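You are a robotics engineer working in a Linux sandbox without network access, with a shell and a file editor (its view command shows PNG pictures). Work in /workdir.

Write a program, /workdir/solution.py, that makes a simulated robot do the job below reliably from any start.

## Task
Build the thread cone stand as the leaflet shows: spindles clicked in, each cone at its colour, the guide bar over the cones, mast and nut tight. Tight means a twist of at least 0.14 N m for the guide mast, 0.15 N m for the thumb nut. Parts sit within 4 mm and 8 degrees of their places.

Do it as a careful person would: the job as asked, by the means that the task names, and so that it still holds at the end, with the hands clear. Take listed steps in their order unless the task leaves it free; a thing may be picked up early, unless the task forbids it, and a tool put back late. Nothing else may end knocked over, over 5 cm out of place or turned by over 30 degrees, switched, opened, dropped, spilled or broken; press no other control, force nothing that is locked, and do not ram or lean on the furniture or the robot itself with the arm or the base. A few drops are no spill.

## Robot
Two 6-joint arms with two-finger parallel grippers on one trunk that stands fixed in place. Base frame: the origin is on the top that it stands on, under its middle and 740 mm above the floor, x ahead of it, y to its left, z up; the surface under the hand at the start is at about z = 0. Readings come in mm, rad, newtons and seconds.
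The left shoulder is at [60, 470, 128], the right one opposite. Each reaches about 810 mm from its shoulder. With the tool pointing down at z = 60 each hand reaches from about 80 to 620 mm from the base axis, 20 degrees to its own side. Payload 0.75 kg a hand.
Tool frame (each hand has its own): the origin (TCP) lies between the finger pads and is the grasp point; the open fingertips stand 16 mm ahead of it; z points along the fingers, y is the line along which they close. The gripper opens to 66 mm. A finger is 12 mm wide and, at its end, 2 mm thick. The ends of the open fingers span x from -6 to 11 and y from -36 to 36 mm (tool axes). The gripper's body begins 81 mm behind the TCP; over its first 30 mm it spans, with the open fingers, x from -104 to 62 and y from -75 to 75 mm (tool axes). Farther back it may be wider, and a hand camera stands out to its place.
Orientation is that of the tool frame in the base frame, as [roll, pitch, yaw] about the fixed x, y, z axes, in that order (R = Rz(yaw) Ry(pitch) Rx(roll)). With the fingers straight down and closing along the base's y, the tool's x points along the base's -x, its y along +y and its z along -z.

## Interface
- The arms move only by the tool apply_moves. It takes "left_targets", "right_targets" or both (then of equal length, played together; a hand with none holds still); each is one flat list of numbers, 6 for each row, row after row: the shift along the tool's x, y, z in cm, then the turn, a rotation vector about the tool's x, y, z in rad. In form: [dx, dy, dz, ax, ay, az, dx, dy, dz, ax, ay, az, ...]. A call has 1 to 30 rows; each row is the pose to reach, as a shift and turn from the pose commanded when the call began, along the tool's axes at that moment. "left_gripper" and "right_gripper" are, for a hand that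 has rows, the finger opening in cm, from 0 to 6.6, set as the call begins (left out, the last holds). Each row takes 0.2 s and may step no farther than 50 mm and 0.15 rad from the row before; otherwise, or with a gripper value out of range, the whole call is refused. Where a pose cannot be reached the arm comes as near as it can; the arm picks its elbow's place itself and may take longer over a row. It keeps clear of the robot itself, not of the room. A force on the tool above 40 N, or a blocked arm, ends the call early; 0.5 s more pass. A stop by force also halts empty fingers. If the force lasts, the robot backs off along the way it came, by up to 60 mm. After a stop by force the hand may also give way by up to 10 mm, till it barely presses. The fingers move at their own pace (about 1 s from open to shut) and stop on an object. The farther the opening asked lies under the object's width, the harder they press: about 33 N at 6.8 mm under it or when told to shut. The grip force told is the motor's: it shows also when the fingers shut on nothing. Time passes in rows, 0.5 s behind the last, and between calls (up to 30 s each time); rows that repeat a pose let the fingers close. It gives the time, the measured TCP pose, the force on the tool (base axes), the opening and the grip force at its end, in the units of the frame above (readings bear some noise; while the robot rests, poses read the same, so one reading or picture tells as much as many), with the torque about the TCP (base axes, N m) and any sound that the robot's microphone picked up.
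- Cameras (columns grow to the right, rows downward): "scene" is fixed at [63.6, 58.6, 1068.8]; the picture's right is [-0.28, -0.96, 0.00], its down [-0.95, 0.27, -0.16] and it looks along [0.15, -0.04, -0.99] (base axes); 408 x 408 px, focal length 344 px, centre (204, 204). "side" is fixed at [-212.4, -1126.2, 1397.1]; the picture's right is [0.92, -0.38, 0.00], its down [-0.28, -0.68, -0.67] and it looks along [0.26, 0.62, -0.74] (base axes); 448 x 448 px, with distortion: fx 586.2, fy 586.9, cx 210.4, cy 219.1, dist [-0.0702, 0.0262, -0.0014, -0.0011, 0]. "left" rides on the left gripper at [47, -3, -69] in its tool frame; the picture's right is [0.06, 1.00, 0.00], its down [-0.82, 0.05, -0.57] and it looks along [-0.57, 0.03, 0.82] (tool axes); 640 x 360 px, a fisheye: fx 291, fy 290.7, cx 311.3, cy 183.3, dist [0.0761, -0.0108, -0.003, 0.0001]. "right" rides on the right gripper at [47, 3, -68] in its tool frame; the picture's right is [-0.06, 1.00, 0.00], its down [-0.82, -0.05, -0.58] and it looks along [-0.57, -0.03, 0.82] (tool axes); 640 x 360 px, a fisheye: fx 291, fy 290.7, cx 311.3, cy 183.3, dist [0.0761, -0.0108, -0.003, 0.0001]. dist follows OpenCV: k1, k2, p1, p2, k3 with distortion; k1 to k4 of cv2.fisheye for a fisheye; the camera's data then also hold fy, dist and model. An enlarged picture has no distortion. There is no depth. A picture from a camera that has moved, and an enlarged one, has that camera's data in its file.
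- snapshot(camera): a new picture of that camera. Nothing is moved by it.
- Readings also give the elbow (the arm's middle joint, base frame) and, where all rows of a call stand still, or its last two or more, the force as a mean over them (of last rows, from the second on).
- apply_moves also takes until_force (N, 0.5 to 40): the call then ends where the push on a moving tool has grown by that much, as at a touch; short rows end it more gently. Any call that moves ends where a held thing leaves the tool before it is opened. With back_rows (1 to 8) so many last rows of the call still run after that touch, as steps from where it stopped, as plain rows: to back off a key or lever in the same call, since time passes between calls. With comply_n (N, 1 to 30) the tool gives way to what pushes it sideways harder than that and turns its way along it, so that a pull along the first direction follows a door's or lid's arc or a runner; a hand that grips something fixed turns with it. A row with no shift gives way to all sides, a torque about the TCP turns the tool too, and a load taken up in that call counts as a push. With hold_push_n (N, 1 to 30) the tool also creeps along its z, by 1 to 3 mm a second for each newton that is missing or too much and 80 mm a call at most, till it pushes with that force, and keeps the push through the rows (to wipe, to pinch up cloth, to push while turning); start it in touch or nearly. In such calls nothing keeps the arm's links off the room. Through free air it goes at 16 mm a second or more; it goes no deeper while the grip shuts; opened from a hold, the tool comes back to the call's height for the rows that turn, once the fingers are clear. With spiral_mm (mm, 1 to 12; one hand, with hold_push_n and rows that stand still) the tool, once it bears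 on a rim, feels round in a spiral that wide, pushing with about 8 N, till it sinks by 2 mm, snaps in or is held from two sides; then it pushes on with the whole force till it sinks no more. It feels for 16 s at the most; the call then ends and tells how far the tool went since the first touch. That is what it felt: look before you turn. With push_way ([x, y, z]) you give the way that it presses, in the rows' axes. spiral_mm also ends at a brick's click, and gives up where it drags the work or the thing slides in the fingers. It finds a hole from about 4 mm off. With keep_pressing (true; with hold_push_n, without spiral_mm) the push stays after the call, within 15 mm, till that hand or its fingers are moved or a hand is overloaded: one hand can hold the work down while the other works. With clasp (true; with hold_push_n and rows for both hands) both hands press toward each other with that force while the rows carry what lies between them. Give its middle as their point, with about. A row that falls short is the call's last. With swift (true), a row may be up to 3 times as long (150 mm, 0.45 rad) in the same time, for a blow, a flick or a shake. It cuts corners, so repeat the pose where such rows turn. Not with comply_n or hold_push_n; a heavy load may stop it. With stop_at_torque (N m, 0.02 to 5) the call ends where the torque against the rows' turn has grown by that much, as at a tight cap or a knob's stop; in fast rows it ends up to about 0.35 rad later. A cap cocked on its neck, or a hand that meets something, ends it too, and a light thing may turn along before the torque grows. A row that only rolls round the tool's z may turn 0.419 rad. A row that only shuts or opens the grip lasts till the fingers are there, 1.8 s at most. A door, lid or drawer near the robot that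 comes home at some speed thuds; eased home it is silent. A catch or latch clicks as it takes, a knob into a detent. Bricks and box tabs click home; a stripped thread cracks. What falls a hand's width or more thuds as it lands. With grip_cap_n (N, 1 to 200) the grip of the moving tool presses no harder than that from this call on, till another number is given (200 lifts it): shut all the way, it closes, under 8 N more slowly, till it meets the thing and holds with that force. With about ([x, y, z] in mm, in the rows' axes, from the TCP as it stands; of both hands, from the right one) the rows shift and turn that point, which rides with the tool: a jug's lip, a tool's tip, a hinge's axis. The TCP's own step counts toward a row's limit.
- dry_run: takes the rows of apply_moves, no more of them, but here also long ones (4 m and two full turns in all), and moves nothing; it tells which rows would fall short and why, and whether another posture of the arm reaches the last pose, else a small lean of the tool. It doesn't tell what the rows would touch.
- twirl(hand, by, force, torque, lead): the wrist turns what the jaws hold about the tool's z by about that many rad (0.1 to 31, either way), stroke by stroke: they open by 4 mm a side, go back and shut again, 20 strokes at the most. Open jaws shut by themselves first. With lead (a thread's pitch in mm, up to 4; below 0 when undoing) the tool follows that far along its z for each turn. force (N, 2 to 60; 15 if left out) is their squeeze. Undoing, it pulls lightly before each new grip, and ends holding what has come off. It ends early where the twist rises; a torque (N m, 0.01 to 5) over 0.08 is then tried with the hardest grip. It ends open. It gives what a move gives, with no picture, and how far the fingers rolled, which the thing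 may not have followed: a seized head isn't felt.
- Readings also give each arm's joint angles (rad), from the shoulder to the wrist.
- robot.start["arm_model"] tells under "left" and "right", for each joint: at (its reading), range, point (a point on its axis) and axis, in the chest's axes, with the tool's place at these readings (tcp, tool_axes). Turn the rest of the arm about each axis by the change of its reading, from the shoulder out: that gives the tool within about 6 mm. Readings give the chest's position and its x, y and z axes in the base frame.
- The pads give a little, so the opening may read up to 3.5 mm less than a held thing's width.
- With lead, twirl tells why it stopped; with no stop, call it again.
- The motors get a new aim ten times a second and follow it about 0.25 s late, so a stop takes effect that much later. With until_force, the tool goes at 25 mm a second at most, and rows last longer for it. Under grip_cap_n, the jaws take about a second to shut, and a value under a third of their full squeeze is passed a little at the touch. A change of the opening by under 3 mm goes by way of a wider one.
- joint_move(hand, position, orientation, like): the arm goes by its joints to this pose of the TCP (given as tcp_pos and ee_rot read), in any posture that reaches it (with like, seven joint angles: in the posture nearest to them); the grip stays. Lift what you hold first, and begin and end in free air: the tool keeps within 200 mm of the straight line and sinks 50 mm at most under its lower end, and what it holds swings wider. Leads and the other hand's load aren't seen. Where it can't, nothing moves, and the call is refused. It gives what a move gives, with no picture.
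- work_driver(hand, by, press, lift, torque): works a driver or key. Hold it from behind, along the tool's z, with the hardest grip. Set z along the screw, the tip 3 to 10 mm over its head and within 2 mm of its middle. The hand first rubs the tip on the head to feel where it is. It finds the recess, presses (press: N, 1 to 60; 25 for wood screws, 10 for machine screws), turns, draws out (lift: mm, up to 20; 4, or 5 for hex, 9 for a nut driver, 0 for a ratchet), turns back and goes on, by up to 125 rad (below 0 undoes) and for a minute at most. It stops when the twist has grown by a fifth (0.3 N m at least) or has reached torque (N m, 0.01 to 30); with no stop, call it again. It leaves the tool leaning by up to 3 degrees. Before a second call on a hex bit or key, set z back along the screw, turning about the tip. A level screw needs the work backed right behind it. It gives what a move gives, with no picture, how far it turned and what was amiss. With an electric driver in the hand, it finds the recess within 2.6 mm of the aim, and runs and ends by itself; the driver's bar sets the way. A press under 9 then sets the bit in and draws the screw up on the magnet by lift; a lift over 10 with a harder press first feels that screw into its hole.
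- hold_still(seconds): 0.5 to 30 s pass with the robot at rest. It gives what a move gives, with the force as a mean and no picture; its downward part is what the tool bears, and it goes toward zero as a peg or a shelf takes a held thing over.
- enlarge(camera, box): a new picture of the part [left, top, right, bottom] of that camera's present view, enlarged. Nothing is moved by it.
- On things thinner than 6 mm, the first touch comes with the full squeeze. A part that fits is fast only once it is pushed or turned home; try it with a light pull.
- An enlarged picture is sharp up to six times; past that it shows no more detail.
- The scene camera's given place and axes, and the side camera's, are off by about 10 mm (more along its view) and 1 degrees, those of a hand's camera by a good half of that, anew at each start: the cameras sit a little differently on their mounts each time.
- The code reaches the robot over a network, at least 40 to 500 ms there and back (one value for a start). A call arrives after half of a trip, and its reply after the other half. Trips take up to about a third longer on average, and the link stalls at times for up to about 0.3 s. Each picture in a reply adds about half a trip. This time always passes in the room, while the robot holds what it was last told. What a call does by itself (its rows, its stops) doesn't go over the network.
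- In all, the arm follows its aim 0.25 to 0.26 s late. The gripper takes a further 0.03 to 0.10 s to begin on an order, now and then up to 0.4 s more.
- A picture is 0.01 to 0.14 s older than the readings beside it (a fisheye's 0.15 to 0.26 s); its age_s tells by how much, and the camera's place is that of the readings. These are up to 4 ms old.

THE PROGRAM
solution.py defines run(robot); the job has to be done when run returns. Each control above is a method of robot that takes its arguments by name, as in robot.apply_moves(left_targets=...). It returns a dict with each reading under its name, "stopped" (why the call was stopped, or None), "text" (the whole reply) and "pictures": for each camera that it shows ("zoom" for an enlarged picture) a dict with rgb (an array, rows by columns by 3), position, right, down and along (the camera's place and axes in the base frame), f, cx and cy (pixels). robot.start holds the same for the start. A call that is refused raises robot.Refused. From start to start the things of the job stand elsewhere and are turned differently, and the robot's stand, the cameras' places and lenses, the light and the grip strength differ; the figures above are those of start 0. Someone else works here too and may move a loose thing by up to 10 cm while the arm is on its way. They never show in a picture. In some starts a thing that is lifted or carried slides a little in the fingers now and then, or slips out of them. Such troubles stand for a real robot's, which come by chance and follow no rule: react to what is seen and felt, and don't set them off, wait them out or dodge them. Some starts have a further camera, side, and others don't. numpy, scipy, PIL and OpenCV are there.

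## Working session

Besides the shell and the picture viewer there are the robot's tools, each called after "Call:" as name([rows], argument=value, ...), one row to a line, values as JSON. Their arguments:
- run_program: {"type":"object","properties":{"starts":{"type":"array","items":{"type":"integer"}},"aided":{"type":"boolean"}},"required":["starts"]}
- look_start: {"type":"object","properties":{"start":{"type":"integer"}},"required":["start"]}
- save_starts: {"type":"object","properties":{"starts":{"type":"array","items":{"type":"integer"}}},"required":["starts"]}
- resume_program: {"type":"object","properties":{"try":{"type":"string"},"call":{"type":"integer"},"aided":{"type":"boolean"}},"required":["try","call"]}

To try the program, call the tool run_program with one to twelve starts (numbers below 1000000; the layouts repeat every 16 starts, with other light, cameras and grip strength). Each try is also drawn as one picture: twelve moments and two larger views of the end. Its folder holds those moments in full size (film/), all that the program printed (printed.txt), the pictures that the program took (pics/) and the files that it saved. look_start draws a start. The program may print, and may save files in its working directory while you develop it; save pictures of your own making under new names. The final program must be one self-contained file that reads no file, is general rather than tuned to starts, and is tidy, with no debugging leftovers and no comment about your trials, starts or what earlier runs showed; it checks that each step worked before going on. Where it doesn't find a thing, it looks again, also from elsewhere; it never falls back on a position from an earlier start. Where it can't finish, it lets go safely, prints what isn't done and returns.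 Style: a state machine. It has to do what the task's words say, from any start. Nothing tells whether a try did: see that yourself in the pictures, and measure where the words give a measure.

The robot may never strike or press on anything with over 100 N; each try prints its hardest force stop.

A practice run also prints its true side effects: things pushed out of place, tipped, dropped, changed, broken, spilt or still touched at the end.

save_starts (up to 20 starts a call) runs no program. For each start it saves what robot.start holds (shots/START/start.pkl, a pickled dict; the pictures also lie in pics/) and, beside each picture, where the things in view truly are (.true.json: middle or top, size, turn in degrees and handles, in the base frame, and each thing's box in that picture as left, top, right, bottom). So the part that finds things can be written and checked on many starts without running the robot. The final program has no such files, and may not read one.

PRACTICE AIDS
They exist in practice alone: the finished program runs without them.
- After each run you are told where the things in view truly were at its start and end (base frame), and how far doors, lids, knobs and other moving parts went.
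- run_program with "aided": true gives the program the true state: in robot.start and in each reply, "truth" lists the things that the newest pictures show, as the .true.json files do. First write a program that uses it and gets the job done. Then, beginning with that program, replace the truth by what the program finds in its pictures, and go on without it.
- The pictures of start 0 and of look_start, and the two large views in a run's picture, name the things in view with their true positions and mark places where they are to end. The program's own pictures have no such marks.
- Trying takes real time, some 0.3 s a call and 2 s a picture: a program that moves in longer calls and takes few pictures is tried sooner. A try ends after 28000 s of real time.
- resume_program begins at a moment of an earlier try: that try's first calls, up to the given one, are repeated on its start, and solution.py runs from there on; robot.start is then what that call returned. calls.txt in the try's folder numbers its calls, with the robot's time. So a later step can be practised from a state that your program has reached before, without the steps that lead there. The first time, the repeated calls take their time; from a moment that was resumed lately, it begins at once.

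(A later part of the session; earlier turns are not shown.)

Call:
run_program(starts=[84,85,86,87,88,89,90,91,92,93])

```text
start 84: the program ran to its end; ended at 1609 s after 814 calls; force stops 1, the hardest at 40 N; side effects: none; picture: runs/033_start84/film.png
truly, at the start (base frame, mm): cone adapter middle [491.0, 309.0, 26.0], turned -25.0 degrees; cone adapter middle [343.0, 454.0, 26.0], turned 137.0 degrees; cone adapter middle [340.0, 389.0, 26.0], turned 25.0 degrees; cone adapter middle [115.0, 344.0, 17.0], turned -176.0 degrees; overlocker cone middle [123.0, -311.0, 41.0], turned -87.0 degrees; overlocker cone middle [365.0, -244.0, 50.0], turned -22.0 degrees; overlocker cone middle [282.0, -202.0, 50.0], turned 35.0 degrees; overlocker cone middle [350.0, -165.0, 50.0], turned -90.0 degrees; thread guide bar middle [455.0, 50.0, 24.0], turned -90.0 degrees; steel spindle middle [260.0, 412.0, 53.0], turned -90.0 degrees; steel spindle middle [260.0, 367.0, 53.0], turned -90.0 degrees; steel spindle middle [260.0, 322.0, 53.0], turned -90.0 degrees; steel spindle middle [260.0, 277.0, 53.0], turned -90.0 degrees; guide mast middle [440.0, 250.0, 93.0], turned -90.0 degrees; thumb nut middle [475.0, -138.0, 17.0], turned -176.0 degrees; red top middle [476.0, 568.0, 32.0], its own corners (two of the hem, then the upper outer ends) [[480.0, 489.0, 1.0], [472.0, 561.0, 1.0], [574.0, 617.0, 1.0], [399.0, 513.0, 1.0]], the middle of its top edge [498.0, 652.0, 5.0], 21% lying open
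truly, at the end (base frame, mm): cone adapter middle [320.0, -58.0, 42.0], turned -74.0 degrees; cone adapter middle [320.0, 178.0, 42.0], turned 31.0 degrees; cone adapter middle [320.0, 109.0, 42.0], turned 105.0 degrees; cone adapter middle [321.0, 10.0, 42.0], turned 93.0 degrees; overlocker cone middle [320.0, 177.0, 74.0], turned 3.0 degrees; overlocker cone middle [321.0, 108.0, 74.0], turned -71.0 degrees; overlocker cone middle [322.0, 10.0, 74.0], turned 56.0 degrees; overlocker cone middle [319.0, -57.0, 74.0], turned -84.0 degrees; thread guide bar middle [320.0, 59.0, 180.0], turned -90.0 degrees; steel spindle middle [320.0, 10.0, 53.0], turned -129.0 degrees; guide mast middle [320.0, 60.0, 109.0], turned -110.0 degrees; thumb nut middle [320.0, 60.0, 192.0], turned 78.0 degrees; red top middle [476.0, 568.0, 32.0], its own corners (two of the hem, then the upper outer ends) [[480.0, 489.0, 1.0], [472.0, 561.0, 1.0], [574.0, 617.0, 1.0], [399.0, 513.0, 1.0]], the middle of its top edge [498.0, 652.0, 5.0], 21% lying open
let go of the adapter at [369.3 401.7 179.9]
place: let go on purpose
let go of the black cone at [ 335.  -137.   139.8]
place: let go on purpose
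place: the left arm was stopped: stopped in row 5 (left hand): the force on the tool passed its limit at 40 N (the readings are from after the stop); the commanded pose is now the measured one
The stand is built.
calls 814 real 1702 done 15 troubles 3

start 85: the program ran to its end; ended at 1553 s after 847 calls; force stops 0; side effects: none; picture: runs/033_start85/film.png
truly, at the start (base frame, mm): cone adapter middle [325.0, 208.0, 26.0], turned 48.0 degrees; cone adapter middle [303.0, 374.0, 22.0], turned 148.0 degrees; cone adapter middle [305.0, 274.0, 26.0], turned 42.0 degrees; cone adapter middle [150.0, 61.0, 17.0], turned 22.0 degrees; overlocker cone middle [247.0, -411.0, 50.0], turned -177.0 degrees; overlocker cone middle [316.0, -498.0, 20.0], turned 179.0 degrees; overlocker cone middle [124.0, -294.0, 41.0], turned -29.0 degrees; overlocker cone middle [357.0, -313.0, 50.0], turned -119.0 degrees; thread guide bar middle [455.0, -50.0, 24.0], turned -90.0 degrees; steel spindle middle [260.0, 312.0, 53.0], turned -90.0 degrees; steel spindle middle [260.0, 267.0, 53.0], turned -90.0 degrees; steel spindle middle [260.0, 222.0, 53.0], turned -90.0 degrees; steel spindle middle [260.0, 177.0, 53.0], turned -90.0 degrees; guide mast middle [440.0, 150.0, 93.0], turned -90.0 degrees; thumb nut middle [430.0, -225.0, 17.0], turned -90.0 degrees; cone stand base middle [320.0, -40.0, 23.0], turned -90.0 degrees
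truly, at the end (base frame, mm): cone adapter middle [320.0, -91.0, 42.0], turned 56.0 degrees; cone adapter middle [320.0, 78.0, 42.0], turned 142.0 degrees; overlocker cone middle [321.0, 78.0, 74.0], turned 22.0 degrees; overlocker cone middle [320.0, 10.0, 74.0], turned -112.0 degrees; overlocker cone middle [320.0, -92.0, 74.0], turned -39.0 degrees; overlocker cone middle [320.0, -159.0, 74.0], turned -89.0 degrees; thread guide bar middle [319.0, -40.0, 180.0], turned -90.0 degrees; steel spindle middle [320.0, -91.0, 53.0], turned 70.0 degrees; guide mast middle [320.0, -41.0, 109.0], turned -113.0 degrees; thumb nut middle [320.0, -41.0, 192.0], turned 96.0 degrees; red top middle [476.0, 468.0, 32.0], its own corners (two of the hem, then the upper outer ends) [[480.0, 389.0, 1.0], [472.0, 461.0, 1.0], [574.0, 517.0, 1.0], [399.0, 413.0, 1.0]], the middle of its top edge [498.0, 552.0, 5.0], 21% lying open
let go of the mast at [432.5 145.1  60. ]
place: let go on purpose
let go of the nut at [ 359.  -109.7  213.4]
place: let go on purpose
pick: the nut is not where it was
The stand is built.
calls 847 real 1728 done 15 troubles 3

start 86: the program ran to its end; ended at 2252 s after 1162 calls; force stops 1, the hardest at 41 N; side effects: none; picture: runs/033_start86/film.png
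truly, at the start (base frame, mm): cone adapter middle [167.0, 355.0, 17.0], turned -158.0 degrees; cone adapter middle [165.0, 79.0, 26.0], turned -28.0 degrees; cone adapter middle [143.0, 189.0, 22.0], turned 134.0 degrees; cone adapter middle [145.0, 281.0, 23.0], turned -157.0 degrees; overlocker cone middle [54.0, -326.0, 41.0], turned -141.0 degrees; overlocker cone middle [270.0, -458.0, 50.0], turned 59.0 degrees; overlocker cone middle [208.0, -329.0, 50.0], turned -175.0 degrees; overlocker cone middle [300.0, -315.0, 50.0], turned -90.0 degrees; thread guide bar middle [405.0, -100.0, 24.0], turned -90.0 degrees; steel spindle middle [210.0, 262.0, 53.0], turned -90.0 degrees; steel spindle middle [210.0, 217.0, 53.0], turned -90.0 degrees; steel spindle middle [210.0, 172.0, 53.0], turned -90.0 degrees; steel spindle middle [210.0, 127.0, 53.0], turned -90.0 degrees; guide mast middle [390.0, 100.0, 93.0], turned -90.0 degrees; thumb nut middle [411.0, -264.0, 17.0], turned -169.0 degrees; cone stand base middle [270.0, -90.0, 23.0], turned -90.0 degrees
truly, at the end (base frame, mm): cone adapter middle [270.0, -40.0, 42.0], turned -20.0 degrees; cone adapter middle [270.0, -208.0, 42.0], turned -59.0 degrees; cone adapter middle [270.0, 27.0, 42.0], turned -90.0 degrees; cone adapter middle [270.0, -140.0, 42.0], turned 171.0 degrees; overlocker cone middle [270.0, 27.0, 74.0], turned 38.0 degrees; overlocker cone middle [270.0, -39.0, 74.0], turned 9.0 degrees; overlocker cone middle [270.0, -139.0, 74.0], turned -155.0 degrees; overlocker cone middle [270.0, -208.0, 74.0], turned -71.0 degrees; thread guide bar middle [269.0, -91.0, 180.0], turned 90.0 degrees; steel spindle middle [270.0, 28.0, 53.0], turned -100.0 degrees; steel spindle middle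 [270.0, -40.0, 53.0], turned 150.0 degrees; steel spindle middle [270.0, -140.0, 53.0], turned 10.0 degrees; steel spindle middle [270.0, -208.0, 53.0], turned -9.0 degrees; guide mast middle [270.0, -90.0, 109.0], turned -121.0 degrees; thumb nut middle [270.0, -90.0, 192.0], turned 178.0 degrees; red top middle [426.0, 418.0, 32.0], its own corners (two of the hem, then the upper outer ends) [[430.0, 339.0, 1.0], [422.0, 411.0, 1.0], [524.0, 467.0, 1.0], [349.0, 363.0, 1.0]], the middle of its top edge [448.0, 502.0, 5.0], 21% lying open
let go of the bar at [402.5 -83.9 177.7]
place: let go on purpose
free_up: no hand gets at the bar
free_up: no hand gets at the bar
free_up: no hand gets at the bar
free_up: no hand gets at the bar
free_up: no hand gets at the bar
free_up: no hand gets at the bar
free_up: no hand gets at the bar
free_up: no hand gets at the bar
free_up: the right arm was stopped: stopped in row 10 (right hand): the force on the tool passed its limit at 41 N (the readings are from after the stop); the commanded pose is now the measured one
pick: the bar has shifted
place: the bar does not go onto its seat
let go of the nut at [293.  -85.5 220.9]
place: let go on purpose
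pick: the nut has shifted
The stand is built.
calls 1162 real 2348 done 15 troubles 14

start 87: the program ran to its end; ended at 1886 s after 819 calls; force stops 0; side effects: none; picture: runs/033_start87/film.png
truly, at the start (base frame, mm): cone adapter middle [292.0, 320.0, 23.0], turned 26.0 degrees; cone adapter middle [142.0, 141.0, 22.0], turned -36.0 degrees; cone adapter middle [130.0, 351.0, 17.0], turned 77.0 degrees; cone adapter middle [157.0, 82.0, 26.0], turned 68.0 degrees; overlocker cone middle [195.0, -445.0, 50.0], turned -80.0 degrees; overlocker cone middle [277.0, -422.0, 50.0], turned -108.0 degrees; overlocker cone middle [215.0, -315.0, 50.0], turned -90.0 degrees; overlocker cone middle [300.0, -315.0, 50.0], turned -90.0 degrees; thread guide bar middle [405.0, -100.0, 24.0], turned -90.0 degrees; steel spindle middle [210.0, 262.0, 53.0], turned -90.0 degrees; steel spindle middle [210.0, 217.0, 53.0], turned -90.0 degrees; steel spindle middle [210.0, 172.0, 53.0], turned -90.0 degrees; steel spindle middle [210.0, 127.0, 53.0], turned -90.0 degrees; guide mast middle [390.0, 100.0, 93.0], turned -90.0 degrees; thumb nut middle [434.0, -288.0, 17.0], turned -177.0 degrees; red top middle [426.0, 418.0, 32.0], its own corners (two of the hem, then the upper outer ends) [[430.0, 339.0, 1.0], [422.0, 411.0, 1.0], [524.0, 467.0, 1.0], [349.0, 363.0, 1.0]], the middle of its top edge [448.0, 502.0, 5.0], 21% lying open
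truly, at the end (base frame, mm): cone adapter middle [270.0, -141.0, 42.0], turned 96.0 degrees; cone adapter middle [270.0, 28.0, 42.0], turned 95.0 degrees; overlocker cone middle [270.0, 29.0, 74.0], turned 171.0 degrees; overlocker cone middle [271.0, -41.0, 74.0], turned 177.0 degrees; overlocker cone middle [270.0, -142.0, 74.0], turned -70.0 degrees; overlocker cone middle [271.0, -209.0, 74.0], turned -72.0 degrees; thread guide bar middle [305.0, -83.0, 30.0], turned -90.0 degrees; guide mast middle [270.0, -91.0, 109.0], turned -112.0 degrees; thumb nut middle [434.0, -288.0, 17.0], turned -177.0 degrees; red top middle [426.0, 418.0, 32.0], its own corners (two of the hem, then the upper outer ends) [[430.0, 339.0, 1.0], [422.0, 411.0, 1.0], [524.0, 467.0, 1.0], [349.0, 363.0, 1.0]], the middle of its top edge [448.0, 502.0, 5.0], 21% lying open
let go of the spindle at [228.1  42.8  95.8]
place: let go on purpose
free_up: the spindle is not where it was
free_up: the spindle is not where it was
free_up: no hand gets at the spindle
pick: the amber cone is not where it was
let go of the bar at [307.5 -79.  207.6]
place: let go on purpose
choose: no part for the bar is to be found
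choose: no part for the bar is to be found
choose: no part for the bar is to be found
Not done: bar, nut, bar in line over the cones
calls 819 real 2178 done 13 troubles 9

start 88: the program ran to its end; ended at 1320 s after 621 calls; force stops 0; side effects: none; picture: runs/033_start88/film.png
truly, at the start (base frame, mm): cone adapter middle [192.0, 242.0, 22.0], turned 37.0 degrees; cone adapter middle [120.0, 32.0, 17.0], turned -35.0 degrees; cone adapter middle [456.0, 225.0, 26.0], turned 64.0 degrees; cone adapter middle [322.0, 237.0, 26.0], turned 7.0 degrees; overlocker cone middle [308.0, -424.0, 50.0], turned -70.0 degrees; overlocker cone middle [356.0, -339.0, 50.0], turned -69.0 degrees; overlocker cone middle [240.0, -272.0, 50.0], turned -136.0 degrees; overlocker cone middle [350.0, -265.0, 50.0], turned -90.0 degrees; thread guide bar middle [455.0, -50.0, 24.0], turned -90.0 degrees; steel spindle middle [260.0, 312.0, 53.0], turned -90.0 degrees; steel spindle middle [260.0, 267.0, 53.0], turned -90.0 degrees; steel spindle middle [260.0, 222.0, 53.0], turned -90.0 degrees; steel spindle middle [260.0, 177.0, 53.0], turned -90.0 degrees; guide mast middle [440.0, 150.0, 93.0], turned -90.0 degrees; thumb nut middle [469.0, -238.0, 17.0], turned 47.0 degrees; cone stand base middle [320.0, -40.0, 23.0], turned -90.0 degrees
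truly, at the end (base frame, mm): cone adapter middle [192.0, 242.0, 22.0], turned 37.0 degrees; cone adapter middle [120.0, 32.0, 17.0], turned -35.0 degrees; cone adapter middle [456.0, 225.0, 26.0], turned 64.0 degrees; cone adapter middle [322.0, 237.0, 26.0], turned 7.0 degrees; overlocker cone middle [308.0, -424.0, 50.0], turned -70.0 degrees; overlocker cone middle [356.0, -339.0, 50.0], turned -69.0 degrees; overlocker cone middle [240.0, -272.0, 50.0], turned -136.0 degrees; overlocker cone middle [350.0, -265.0, 50.0], turned -90.0 degrees; thread guide bar middle [455.0, -50.0, 24.0], turned -90.0 degrees; steel spindle middle [265.0, 98.0, 26.0], turned -77.0 degrees; steel spindle middle [370.0, 180.0, 12.0], turned 90.0 degrees; steel spindle middle [320.0, 9.0, 53.0], turned 130.0 degrees; steel spindle middle [320.0, -159.0, 53.0], turned 0.0 degrees; guide mast middle [320.0, -41.0, 109.0], turned -109.0 degrees; thumb nut middle [469.0, -238.0, 17.0], turned 47.0 degrees; red top middle [476.0, 468.0, 32.0], its own corners (two of the hem, then the upper outer ends) [[480.0, 389.0, 1.0], [472.0, 461.0, 1.0], [574.0, 517.0, 1.0], [399.0, 413.0, 1.0]], the middle of its top edge [498.0, 552.0, 5.0], 21% lying open
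let go of the spindle at [324.5  95.9 119.8]
place: let go on purpose
pick: the fingers did not close on the spindle
pick: the fingers did not close on the spindle
pick: the fingers did not close on the spindle
pick: the fingers did not close on the spindle
pick: the spindle is not where it was
pick: the spindle has shifted
pick: the spindle is not where it was
pick: the fingers did not close on the spindle
pick: the fingers did not close on the spindle
pick: the fingers did not close on the spindle
pick: the fingers did not close on the spindle
pick: the fingers did not close on the spindle
pick: the spindle is not where it was
pick: the spindle is not where it was
pick: the spindle has shifted
Not done: spindle at -50 mm, adapter at -118 mm, adapter at -50 mm, adapter at +50 mm, adapter at +118 mm, amber cone at +50 mm, red cone at -50 mm, cream cone at +118 mm, black cone at -118 mm, bar, nut, bar in line over the cones
calls 621 real 1196 done 4 troubles 16

start 89: the program ran to its end; ended at 1945 s after 927 calls; force stops 0; side effects: none; picture: runs/033_start89/film.png
truly, at the start (base frame, mm): cone adapter middle [496.0, 189.0, 26.0], turned 44.0 degrees; cone adapter middle [229.0, -127.0, 26.0], turned -175.0 degrees; cone adapter middle [337.0, 129.0, 26.0], turned -105.0 degrees; cone adapter middle [191.0, 61.0, 22.0], turned -162.0 degrees; overlocker cone middle [270.0, -448.0, 50.0], turned -103.0 degrees; overlocker cone middle [383.0, -413.0, 50.0], turned 27.0 degrees; overlocker cone middle [173.0, -288.0, 41.0], turned -137.0 degrees; overlocker cone middle [343.0, -289.0, 50.0], turned 81.0 degrees; thread guide bar middle [455.0, -100.0, 24.0], turned -90.0 degrees; steel spindle middle [260.0, 262.0, 53.0], turned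 -90.0 degrees; steel spindle middle [260.0, 217.0, 53.0], turned -90.0 degrees; steel spindle middle [260.0, 172.0, 53.0], turned -90.0 degrees; steel spindle middle [260.0, 127.0, 53.0], turned -90.0 degrees; guide mast middle [440.0, 100.0, 93.0], turned -90.0 degrees; thumb nut middle [402.0, -177.0, 17.0], turned -28.0 degrees; cone stand base middle [320.0, -90.0, 23.0], turned -90.0 degrees
truly, at the end (base frame, mm): cone adapter middle [319.0, 27.0, 42.0], turned 14.0 degrees; cone adapter middle [318.0, -141.0, 42.0], turned -13.0 degrees; cone adapter middle [318.0, -41.0, 42.0], turned -28.0 degrees; cone adapter middle [317.0, -209.0, 42.0], turned 45.0 degrees; overlocker cone middle [320.0, 26.0, 74.0], turned -94.0 degrees; overlocker cone middle [318.0, -42.0, 74.0], turned -130.0 degrees; overlocker cone middle [318.0, -143.0, 74.0], turned -137.0 degrees; overlocker cone middle [317.0, -209.0, 74.0], turned 90.0 degrees; thread guide bar middle [391.0, 93.0, 14.0], turned -84.0 degrees; steel spindle middle [319.0, 27.0, 53.0], turned -101.0 degrees; steel spindle middle [318.0, -41.0, 53.0], turned 149.0 degrees; steel spindle middle [317.0, -141.0, 53.0], turned -11.0 degrees; steel spindle middle [317.0, -209.0, 53.0], turned 23.0 degrees; guide mast middle [318.0, -91.0, 109.0], turned -90.0 degrees; thumb nut middle [410.0, -177.0, 17.0], turned -27.0 degrees; red top middle [476.0, 418.0, 32.0], its own corners (two of the hem, then the upper outer ends) [[480.0, 339.0, 1.0], [472.0, 411.0, 1.0], [574.0, 467.0, 1.0], [399.0, 363.0, 1.0]], the middle of its top edge [498.0, 502.0, 5.0], 21% lying open
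let go of the adapter at [ 271.5 -157.2  146.7]
place: let go on purpose
pick: the amber cone has shifted
let go of the bar at [380.7 -93.6 190.8]
place: let go on purpose
free_up: the fingers do not get to their place
Not done: bar, nut, bar in line over the cones
calls 927 real 2008 done 13 troubles 4

start 90: the program ran to its end; ended at 1114 s after 621 calls; force stops 0; side effects: none; picture: runs/033_start90/film.png
truly, at the start (base frame, mm): cone adapter middle [360.0, 287.0, 26.0], turned 116.0 degrees; cone adapter middle [316.0, 116.0, 26.0], turned 85.0 degrees; cone adapter middle [161.0, 198.0, 26.0], turned -62.0 degrees; cone adapter middle [161.0, 295.0, 26.0], turned -136.0 degrees; overlocker cone middle [200.0, -441.0, 50.0], turned -104.0 degrees; overlocker cone middle [286.0, -469.0, 50.0], turned -56.0 degrees; overlocker cone middle [178.0, -310.0, 50.0], turned 171.0 degrees; overlocker cone middle [315.0, -296.0, 50.0], turned 149.0 degrees; thread guide bar middle [405.0, -100.0, 24.0], turned -90.0 degrees; steel spindle middle [210.0, 262.0, 53.0], turned -90.0 degrees; steel spindle middle [210.0, 217.0, 53.0], turned -90.0 degrees; steel spindle middle [210.0, 172.0, 53.0], turned -90.0 degrees; steel spindle middle [210.0, 127.0, 53.0], turned -90.0 degrees; guide mast middle [390.0, 100.0, 93.0], turned -90.0 degrees; thumb nut middle [362.0, -233.0, 17.0], turned -70.0 degrees; cone stand base middle [270.0, -90.0, 23.0], turned -90.0 degrees
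truly, at the end (base frame, mm): cone adapter middle [360.0, 287.0, 26.0], turned 116.0 degrees; cone adapter middle [327.0, 119.0, 26.0], turned 89.0 degrees; cone adapter middle [161.0, 198.0, 26.0], turned -62.0 degrees; cone adapter middle [161.0, 295.0, 26.0], turned -136.0 degrees; overlocker cone middle [200.0, -441.0, 50.0], turned -104.0 degrees; overlocker cone middle [286.0, -469.0, 50.0], turned -56.0 degrees; overlocker cone middle [178.0, -310.0, 50.0], turned 171.0 degrees; overlocker cone middle [315.0, -296.0, 50.0], turned 149.0 degrees; thread guide bar middle [405.0, -100.0, 24.0], turned -90.0 degrees; steel spindle middle [269.0, 26.0, 53.0], turned -102.0 degrees; steel spindle middle [269.0, -42.0, 53.0], turned 161.0 degrees; steel spindle middle [283.0, 94.0, 21.0], turned 164.0 degrees; steel spindle middle [269.0, -210.0, 53.0], turned 1.0 degrees; guide mast middle [269.0, -92.0, 109.0], turned -120.0 degrees; thumb nut middle [362.0, -233.0, 17.0], turned -70.0 degrees; red top middle [426.0, 418.0, 32.0], its own corners (two of the hem, then the upper outer ends) [[430.0, 339.0, 1.0], [422.0, 411.0, 1.0], [524.0, 467.0, 1.0], [349.0, 363.0, 1.0]], the middle of its top edge [448.0, 502.0, 5.0], 21% lying open
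let go of the spindle at [303.  -10.6 109.8]
place: let go on purpose
free_up: no hand gets at the spindle
free_up: the fingers do not get to their place
free_up: the fingers do not get to their place
pick: the spindle is not where it was
pick: the spindle has shifted
pick: the fingers did not close on the spindle
pick: the spindle is not where it was
pick: the spindle has shifted
pick: the spindle has shifted
pick: the spindle has shifted
pick: the spindle has shifted
pick: the spindle is not where it was
pick: the spindle has shifted
free_up: no hand gets at the spindle
free_up: no hand gets at the spindle
Not done: spindle at -50 mm, adapter at -118 mm, adapter at -50 mm, adapter at +50 mm, adapter at +118 mm, amber cone at +50 mm, red cone at -50 mm, cream cone at +118 mm, black cone at -118 mm, bar, nut, bar in line over the cones
calls 621 real 1289 done 4 troubles 16

start 91: the program ran to its end; ended at 1643 s after 771 calls; force stops 0; side effects: none; picture: runs/033_start91/film.png
truly, at the start (base frame, mm): cone adapter middle [99.0, 319.0, 17.0], turned 137.0 degrees; cone adapter middle [162.0, -21.0, 26.0], turned -19.0 degrees; cone adapter middle [410.0, 151.0, 26.0], turned 117.0 degrees; cone adapter middle [162.0, 97.0, 26.0], turned -62.0 degrees; overlocker cone middle [215.0, -450.0, 50.0], turned -74.0 degrees; overlocker cone middle [309.0, -400.0, 50.0], turned 170.0 degrees; overlocker cone middle [173.0, -293.0, 50.0], turned 25.0 degrees; overlocker cone middle [317.0, -285.0, 50.0], turned -83.0 degrees; thread guide bar middle [405.0, -100.0, 24.0], turned -90.0 degrees; steel spindle middle [210.0, 262.0, 53.0], turned -90.0 degrees; steel spindle middle [210.0, 217.0, 53.0], turned -90.0 degrees; steel spindle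 middle [210.0, 172.0, 53.0], turned -90.0 degrees; steel spindle middle [210.0, 127.0, 53.0], turned -90.0 degrees; guide mast middle [390.0, 100.0, 93.0], turned -90.0 degrees; thumb nut middle [356.0, -173.0, 17.0], turned -21.0 degrees; red top middle [426.0, 418.0, 32.0], its own corners (two of the hem, then the upper outer ends) [[430.0, 339.0, 1.0], [422.0, 411.0, 1.0], [524.0, 467.0, 1.0], [349.0, 363.0, 1.0]], the middle of its top edge [448.0, 502.0, 5.0], 21% lying open
truly, at the end (base frame, mm): cone adapter middle [270.0, -41.0, 42.0], turned -44.0 degrees; cone adapter middle [270.0, -208.0, 42.0], turned -51.0 degrees; cone adapter middle [270.0, 28.0, 42.0], turned 97.0 degrees; cone adapter middle [269.0, -141.0, 42.0], turned 17.0 degrees; overlocker cone middle [269.0, 28.0, 74.0], turned 15.0 degrees; overlocker cone middle [270.0, -41.0, 74.0], turned 94.0 degrees; overlocker cone middle [269.0, -141.0, 74.0], turned 24.0 degrees; overlocker cone middle [270.0, -208.0, 74.0], turned -73.0 degrees; thread guide bar middle [270.0, -90.0, 180.0], turned -90.0 degrees; steel spindle middle [270.0, 28.0, 53.0], turned -100.0 degrees; steel spindle middle [270.0, -40.0, 53.0], turned 149.0 degrees; steel spindle middle [270.0, -140.0, 53.0], turned 9.0 degrees; steel spindle middle [270.0, -208.0, 53.0], turned 23.0 degrees; guide mast middle [270.0, -90.0, 109.0], turned -98.0 degrees; thumb nut middle [270.0, -90.0, 192.0], turned -166.0 degrees; red top middle [426.0, 418.0, 32.0], its own corners (two of the hem, then the upper outer ends) [[430.0, 339.0, 1.0], [422.0, 411.0, 1.0], [524.0, 467.0, 1.0], [349.0, 363.0, 1.0]], the middle of its top edge [448.0, 502.0, 5.0], 21% lying open
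let go of the mast at [366.3  29.7  62. ]
place: let go on purpose
let go of the amber cone at [282.8 -37.8 141.8]
place: let go on purpose
place: the right arm was stopped: stopped in row 8 (right hand): the held thing left the tool; the commanded pose is now the measured one
The stand is built.
calls 771 real 1728 done 15 troubles 3

start 92: the program ran to its end; ended at 1282 s after 718 calls; force stops 0; side effects: none; picture: runs/033_start92/film.png
truly, at the start (base frame, mm): cone adapter middle [170.0, 271.0, 26.0], turned -95.0 degrees; cone adapter middle [171.0, -71.0, 26.0], turned 94.0 degrees; cone adapter middle [239.0, 306.0, 26.0], turned -3.0 degrees; cone adapter middle [45.0, 314.0, 17.0], turned -6.0 degrees; overlocker cone middle [202.0, -550.0, 20.0], turned 5.0 degrees; overlocker cone middle [315.0, -472.0, 50.0], turned -132.0 degrees; overlocker cone middle [173.0, -337.0, 50.0], turned -170.0 degrees; overlocker cone middle [334.0, -334.0, 50.0], turned -32.0 degrees; thread guide bar middle [405.0, -100.0, 24.0], turned -90.0 degrees; steel spindle middle [210.0, 262.0, 53.0], turned -90.0 degrees; steel spindle middle [210.0, 217.0, 53.0], turned -90.0 degrees; steel spindle middle [210.0, 172.0, 53.0], turned -90.0 degrees; steel spindle middle [210.0, 127.0, 53.0], turned -90.0 degrees; guide mast middle [390.0, 100.0, 93.0], turned -90.0 degrees; thumb nut middle [431.0, -262.0, 17.0], turned 159.0 degrees; red top middle [426.0, 418.0, 32.0], its own corners (two of the hem, then the upper outer ends) [[430.0, 339.0, 1.0], [422.0, 411.0, 1.0], [524.0, 467.0, 1.0], [349.0, 363.0, 1.0]], the middle of its top edge [448.0, 502.0, 5.0], 21% lying open
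truly, at the end (base frame, mm): cone adapter middle [170.0, 271.0, 26.0], turned -95.0 degrees; cone adapter middle [171.0, -71.0, 26.0], turned 94.0 degrees; cone adapter middle [239.0, 306.0, 26.0], turned -3.0 degrees; cone adapter middle [45.0, 314.0, 17.0], turned -6.0 degrees; overlocker cone middle [202.0, -550.0, 20.0], turned 5.0 degrees; overlocker cone middle [315.0, -472.0, 50.0], turned -132.0 degrees; overlocker cone middle [171.0, -337.0, 50.0], turned -169.0 degrees; overlocker cone middle [334.0, -334.0, 50.0], turned -32.0 degrees; thread guide bar middle [405.0, -100.0, 24.0], turned -90.0 degrees; steel spindle middle [270.0, -41.0, 53.0], turned -40.0 degrees; steel spindle middle [270.0, 27.0, 53.0], turned -101.0 degrees; steel spindle middle [270.0, -209.0, 53.0], turned -11.0 degrees; steel spindle middle [191.0, -315.0, 12.0], turned -173.0 degrees; guide mast middle [270.0, -91.0, 109.0], turned -110.0 degrees; thumb nut middle [431.0, -262.0, 17.0], turned 159.0 degrees; red top middle [426.0, 418.0, 32.0], its own corners (two of the hem, then the upper outer ends) [[430.0, 339.0, 1.0], [422.0, 411.0, 1.0], [524.0, 467.0, 1.0], [349.0, 363.0, 1.0]], the middle of its top edge [448.0, 502.0, 5.0], 21% lying open
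let go of the spindle at [ 316.6 -171.9  139.7]
place: let go on purpose
pick: the spindle is not where it was
pick: the spindle is not where it was
free_up: the spindle is not where it was
pick: the spindle is not where it was
pick: the fingers did not close on the spindle
pick: the fingers did not close on the spindle
pick: the fingers did not close on the spindle
pick: the fingers did not close on the spindle
pick: the fingers did not close on the spindle
pick: the fingers did not close on the spindle
Not done: spindle at -50 mm, adapter at -118 mm, adapter at -50 mm, adapter at +50 mm, adapter at +118 mm, amber cone at +50 mm, red cone at -50 mm, cream cone at +118 mm, black cone at -118 mm, bar, nut, bar in line over the cones
calls 718 real 1418 done 4 troubles 11

start 93: the program ran to its end; ended at 1600 s after 794 calls; force stops 0; side effects: none; picture: runs/033_start93/film.png
truly, at the start (base frame, mm): cone adapter middle [389.0, 262.0, 26.0], turned -157.0 degrees; cone adapter middle [447.0, 171.0, 26.0], turned 54.0 degrees; cone adapter middle [159.0, 14.0, 26.0], turned 159.0 degrees; cone adapter middle [258.0, 356.0, 17.0], turned 23.0 degrees; overlocker cone middle [195.0, -457.0, 50.0], turned -135.0 degrees; overlocker cone middle [327.0, -402.0, 50.0], turned 116.0 degrees; overlocker cone middle [191.0, -338.0, 50.0], turned 151.0 degrees; overlocker cone middle [313.0, -290.0, 50.0], turned 155.0 degrees; thread guide bar middle [405.0, -100.0, 24.0], turned -90.0 degrees; steel spindle middle [210.0, 262.0, 53.0], turned -90.0 degrees; steel spindle middle [210.0, 217.0, 53.0], turned -90.0 degrees; steel spindle middle [210.0, 172.0, 53.0], turned -90.0 degrees; steel spindle middle [210.0, 127.0, 53.0], turned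 -90.0 degrees; guide mast middle [390.0, 100.0, 93.0], turned -90.0 degrees; thumb nut middle [445.0, -245.0, 17.0], turned 177.0 degrees; cone stand kit board middle [305.0, -90.0, 15.0], turned -90.0 degrees
truly, at the end (base frame, mm): cone adapter middle [270.0, -41.0, 42.0], turned -5.0 degrees; cone adapter middle [271.0, 28.0, 42.0], turned 25.0 degrees; cone adapter middle [270.0, -209.0, 42.0], turned 128.0 degrees; cone adapter middle [270.0, -141.0, 42.0], turned 46.0 degrees; overlocker cone middle [271.0, 27.0, 74.0], turned 95.0 degrees; overlocker cone middle [270.0, -42.0, 74.0], turned 68.0 degrees; overlocker cone middle [271.0, -142.0, 74.0], turned -180.0 degrees; overlocker cone middle [270.0, -210.0, 74.0], turned 174.0 degrees; thread guide bar middle [271.0, -90.0, 180.0], turned -90.0 degrees; steel spindle middle [270.0, 27.0, 53.0], turned -110.0 degrees; steel spindle middle [270.0, -41.0, 53.0], turned 140.0 degrees; steel spindle middle [270.0, -141.0, 53.0], turned -31.0 degrees; steel spindle middle [270.0, -209.0, 53.0], turned 12.0 degrees; guide mast middle [270.0, -91.0, 109.0], turned -115.0 degrees; thumb nut middle [270.0, -91.0, 192.0], turned 56.0 degrees; red top middle [426.0, 418.0, 32.0], its own corners (two of the hem, then the upper outer ends) [[430.0, 339.0, 1.0], [422.0, 411.0, 1.0], [524.0, 467.0, 1.0], [349.0, 363.0, 1.0]], the middle of its top edge [448.0, 502.0, 5.0], 21% lying open
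let go of the mast at [379.2  77.4  59.6]
place: let go on purpose
let go of the nut at [ 388.1 -165.5  187.1]
place: let go on purpose
pick: the nut has shifted
The stand is built.
calls 794 real 1687 done 15 troubles 3
```

```bash
cd /workdir; wc -l src/*; cat build.sh; ls runs | tail -15
```

```text
    26 src/a_head.py
   202 src/b_geom.py
   375 src/c_arm.py
   223 src/d_locate.py
    49 src/e_fingers.py
   149 src/f_room.py
   291 src/g_shapes.py
   399 src/h_layout.py
   449 src/i_hand.py
   262 src/j_survey.py
   235 src/k_job.py
  2660 total
#!/bin/bash
# build.sh [experiment files...] : concatenates src (and experiments) into solution.py
cd /workdir; cat src/*.py "$@" > solution.py; python -c "import ast;ast.parse(open('solution.py').read())"
032_start79
032_start80
032_start81
032_start82
032_start83
033_start84
033_start85
033_start86
033_start87
033_start88
033_start89
033_start90
033_start91
033_start92
033_start93
```

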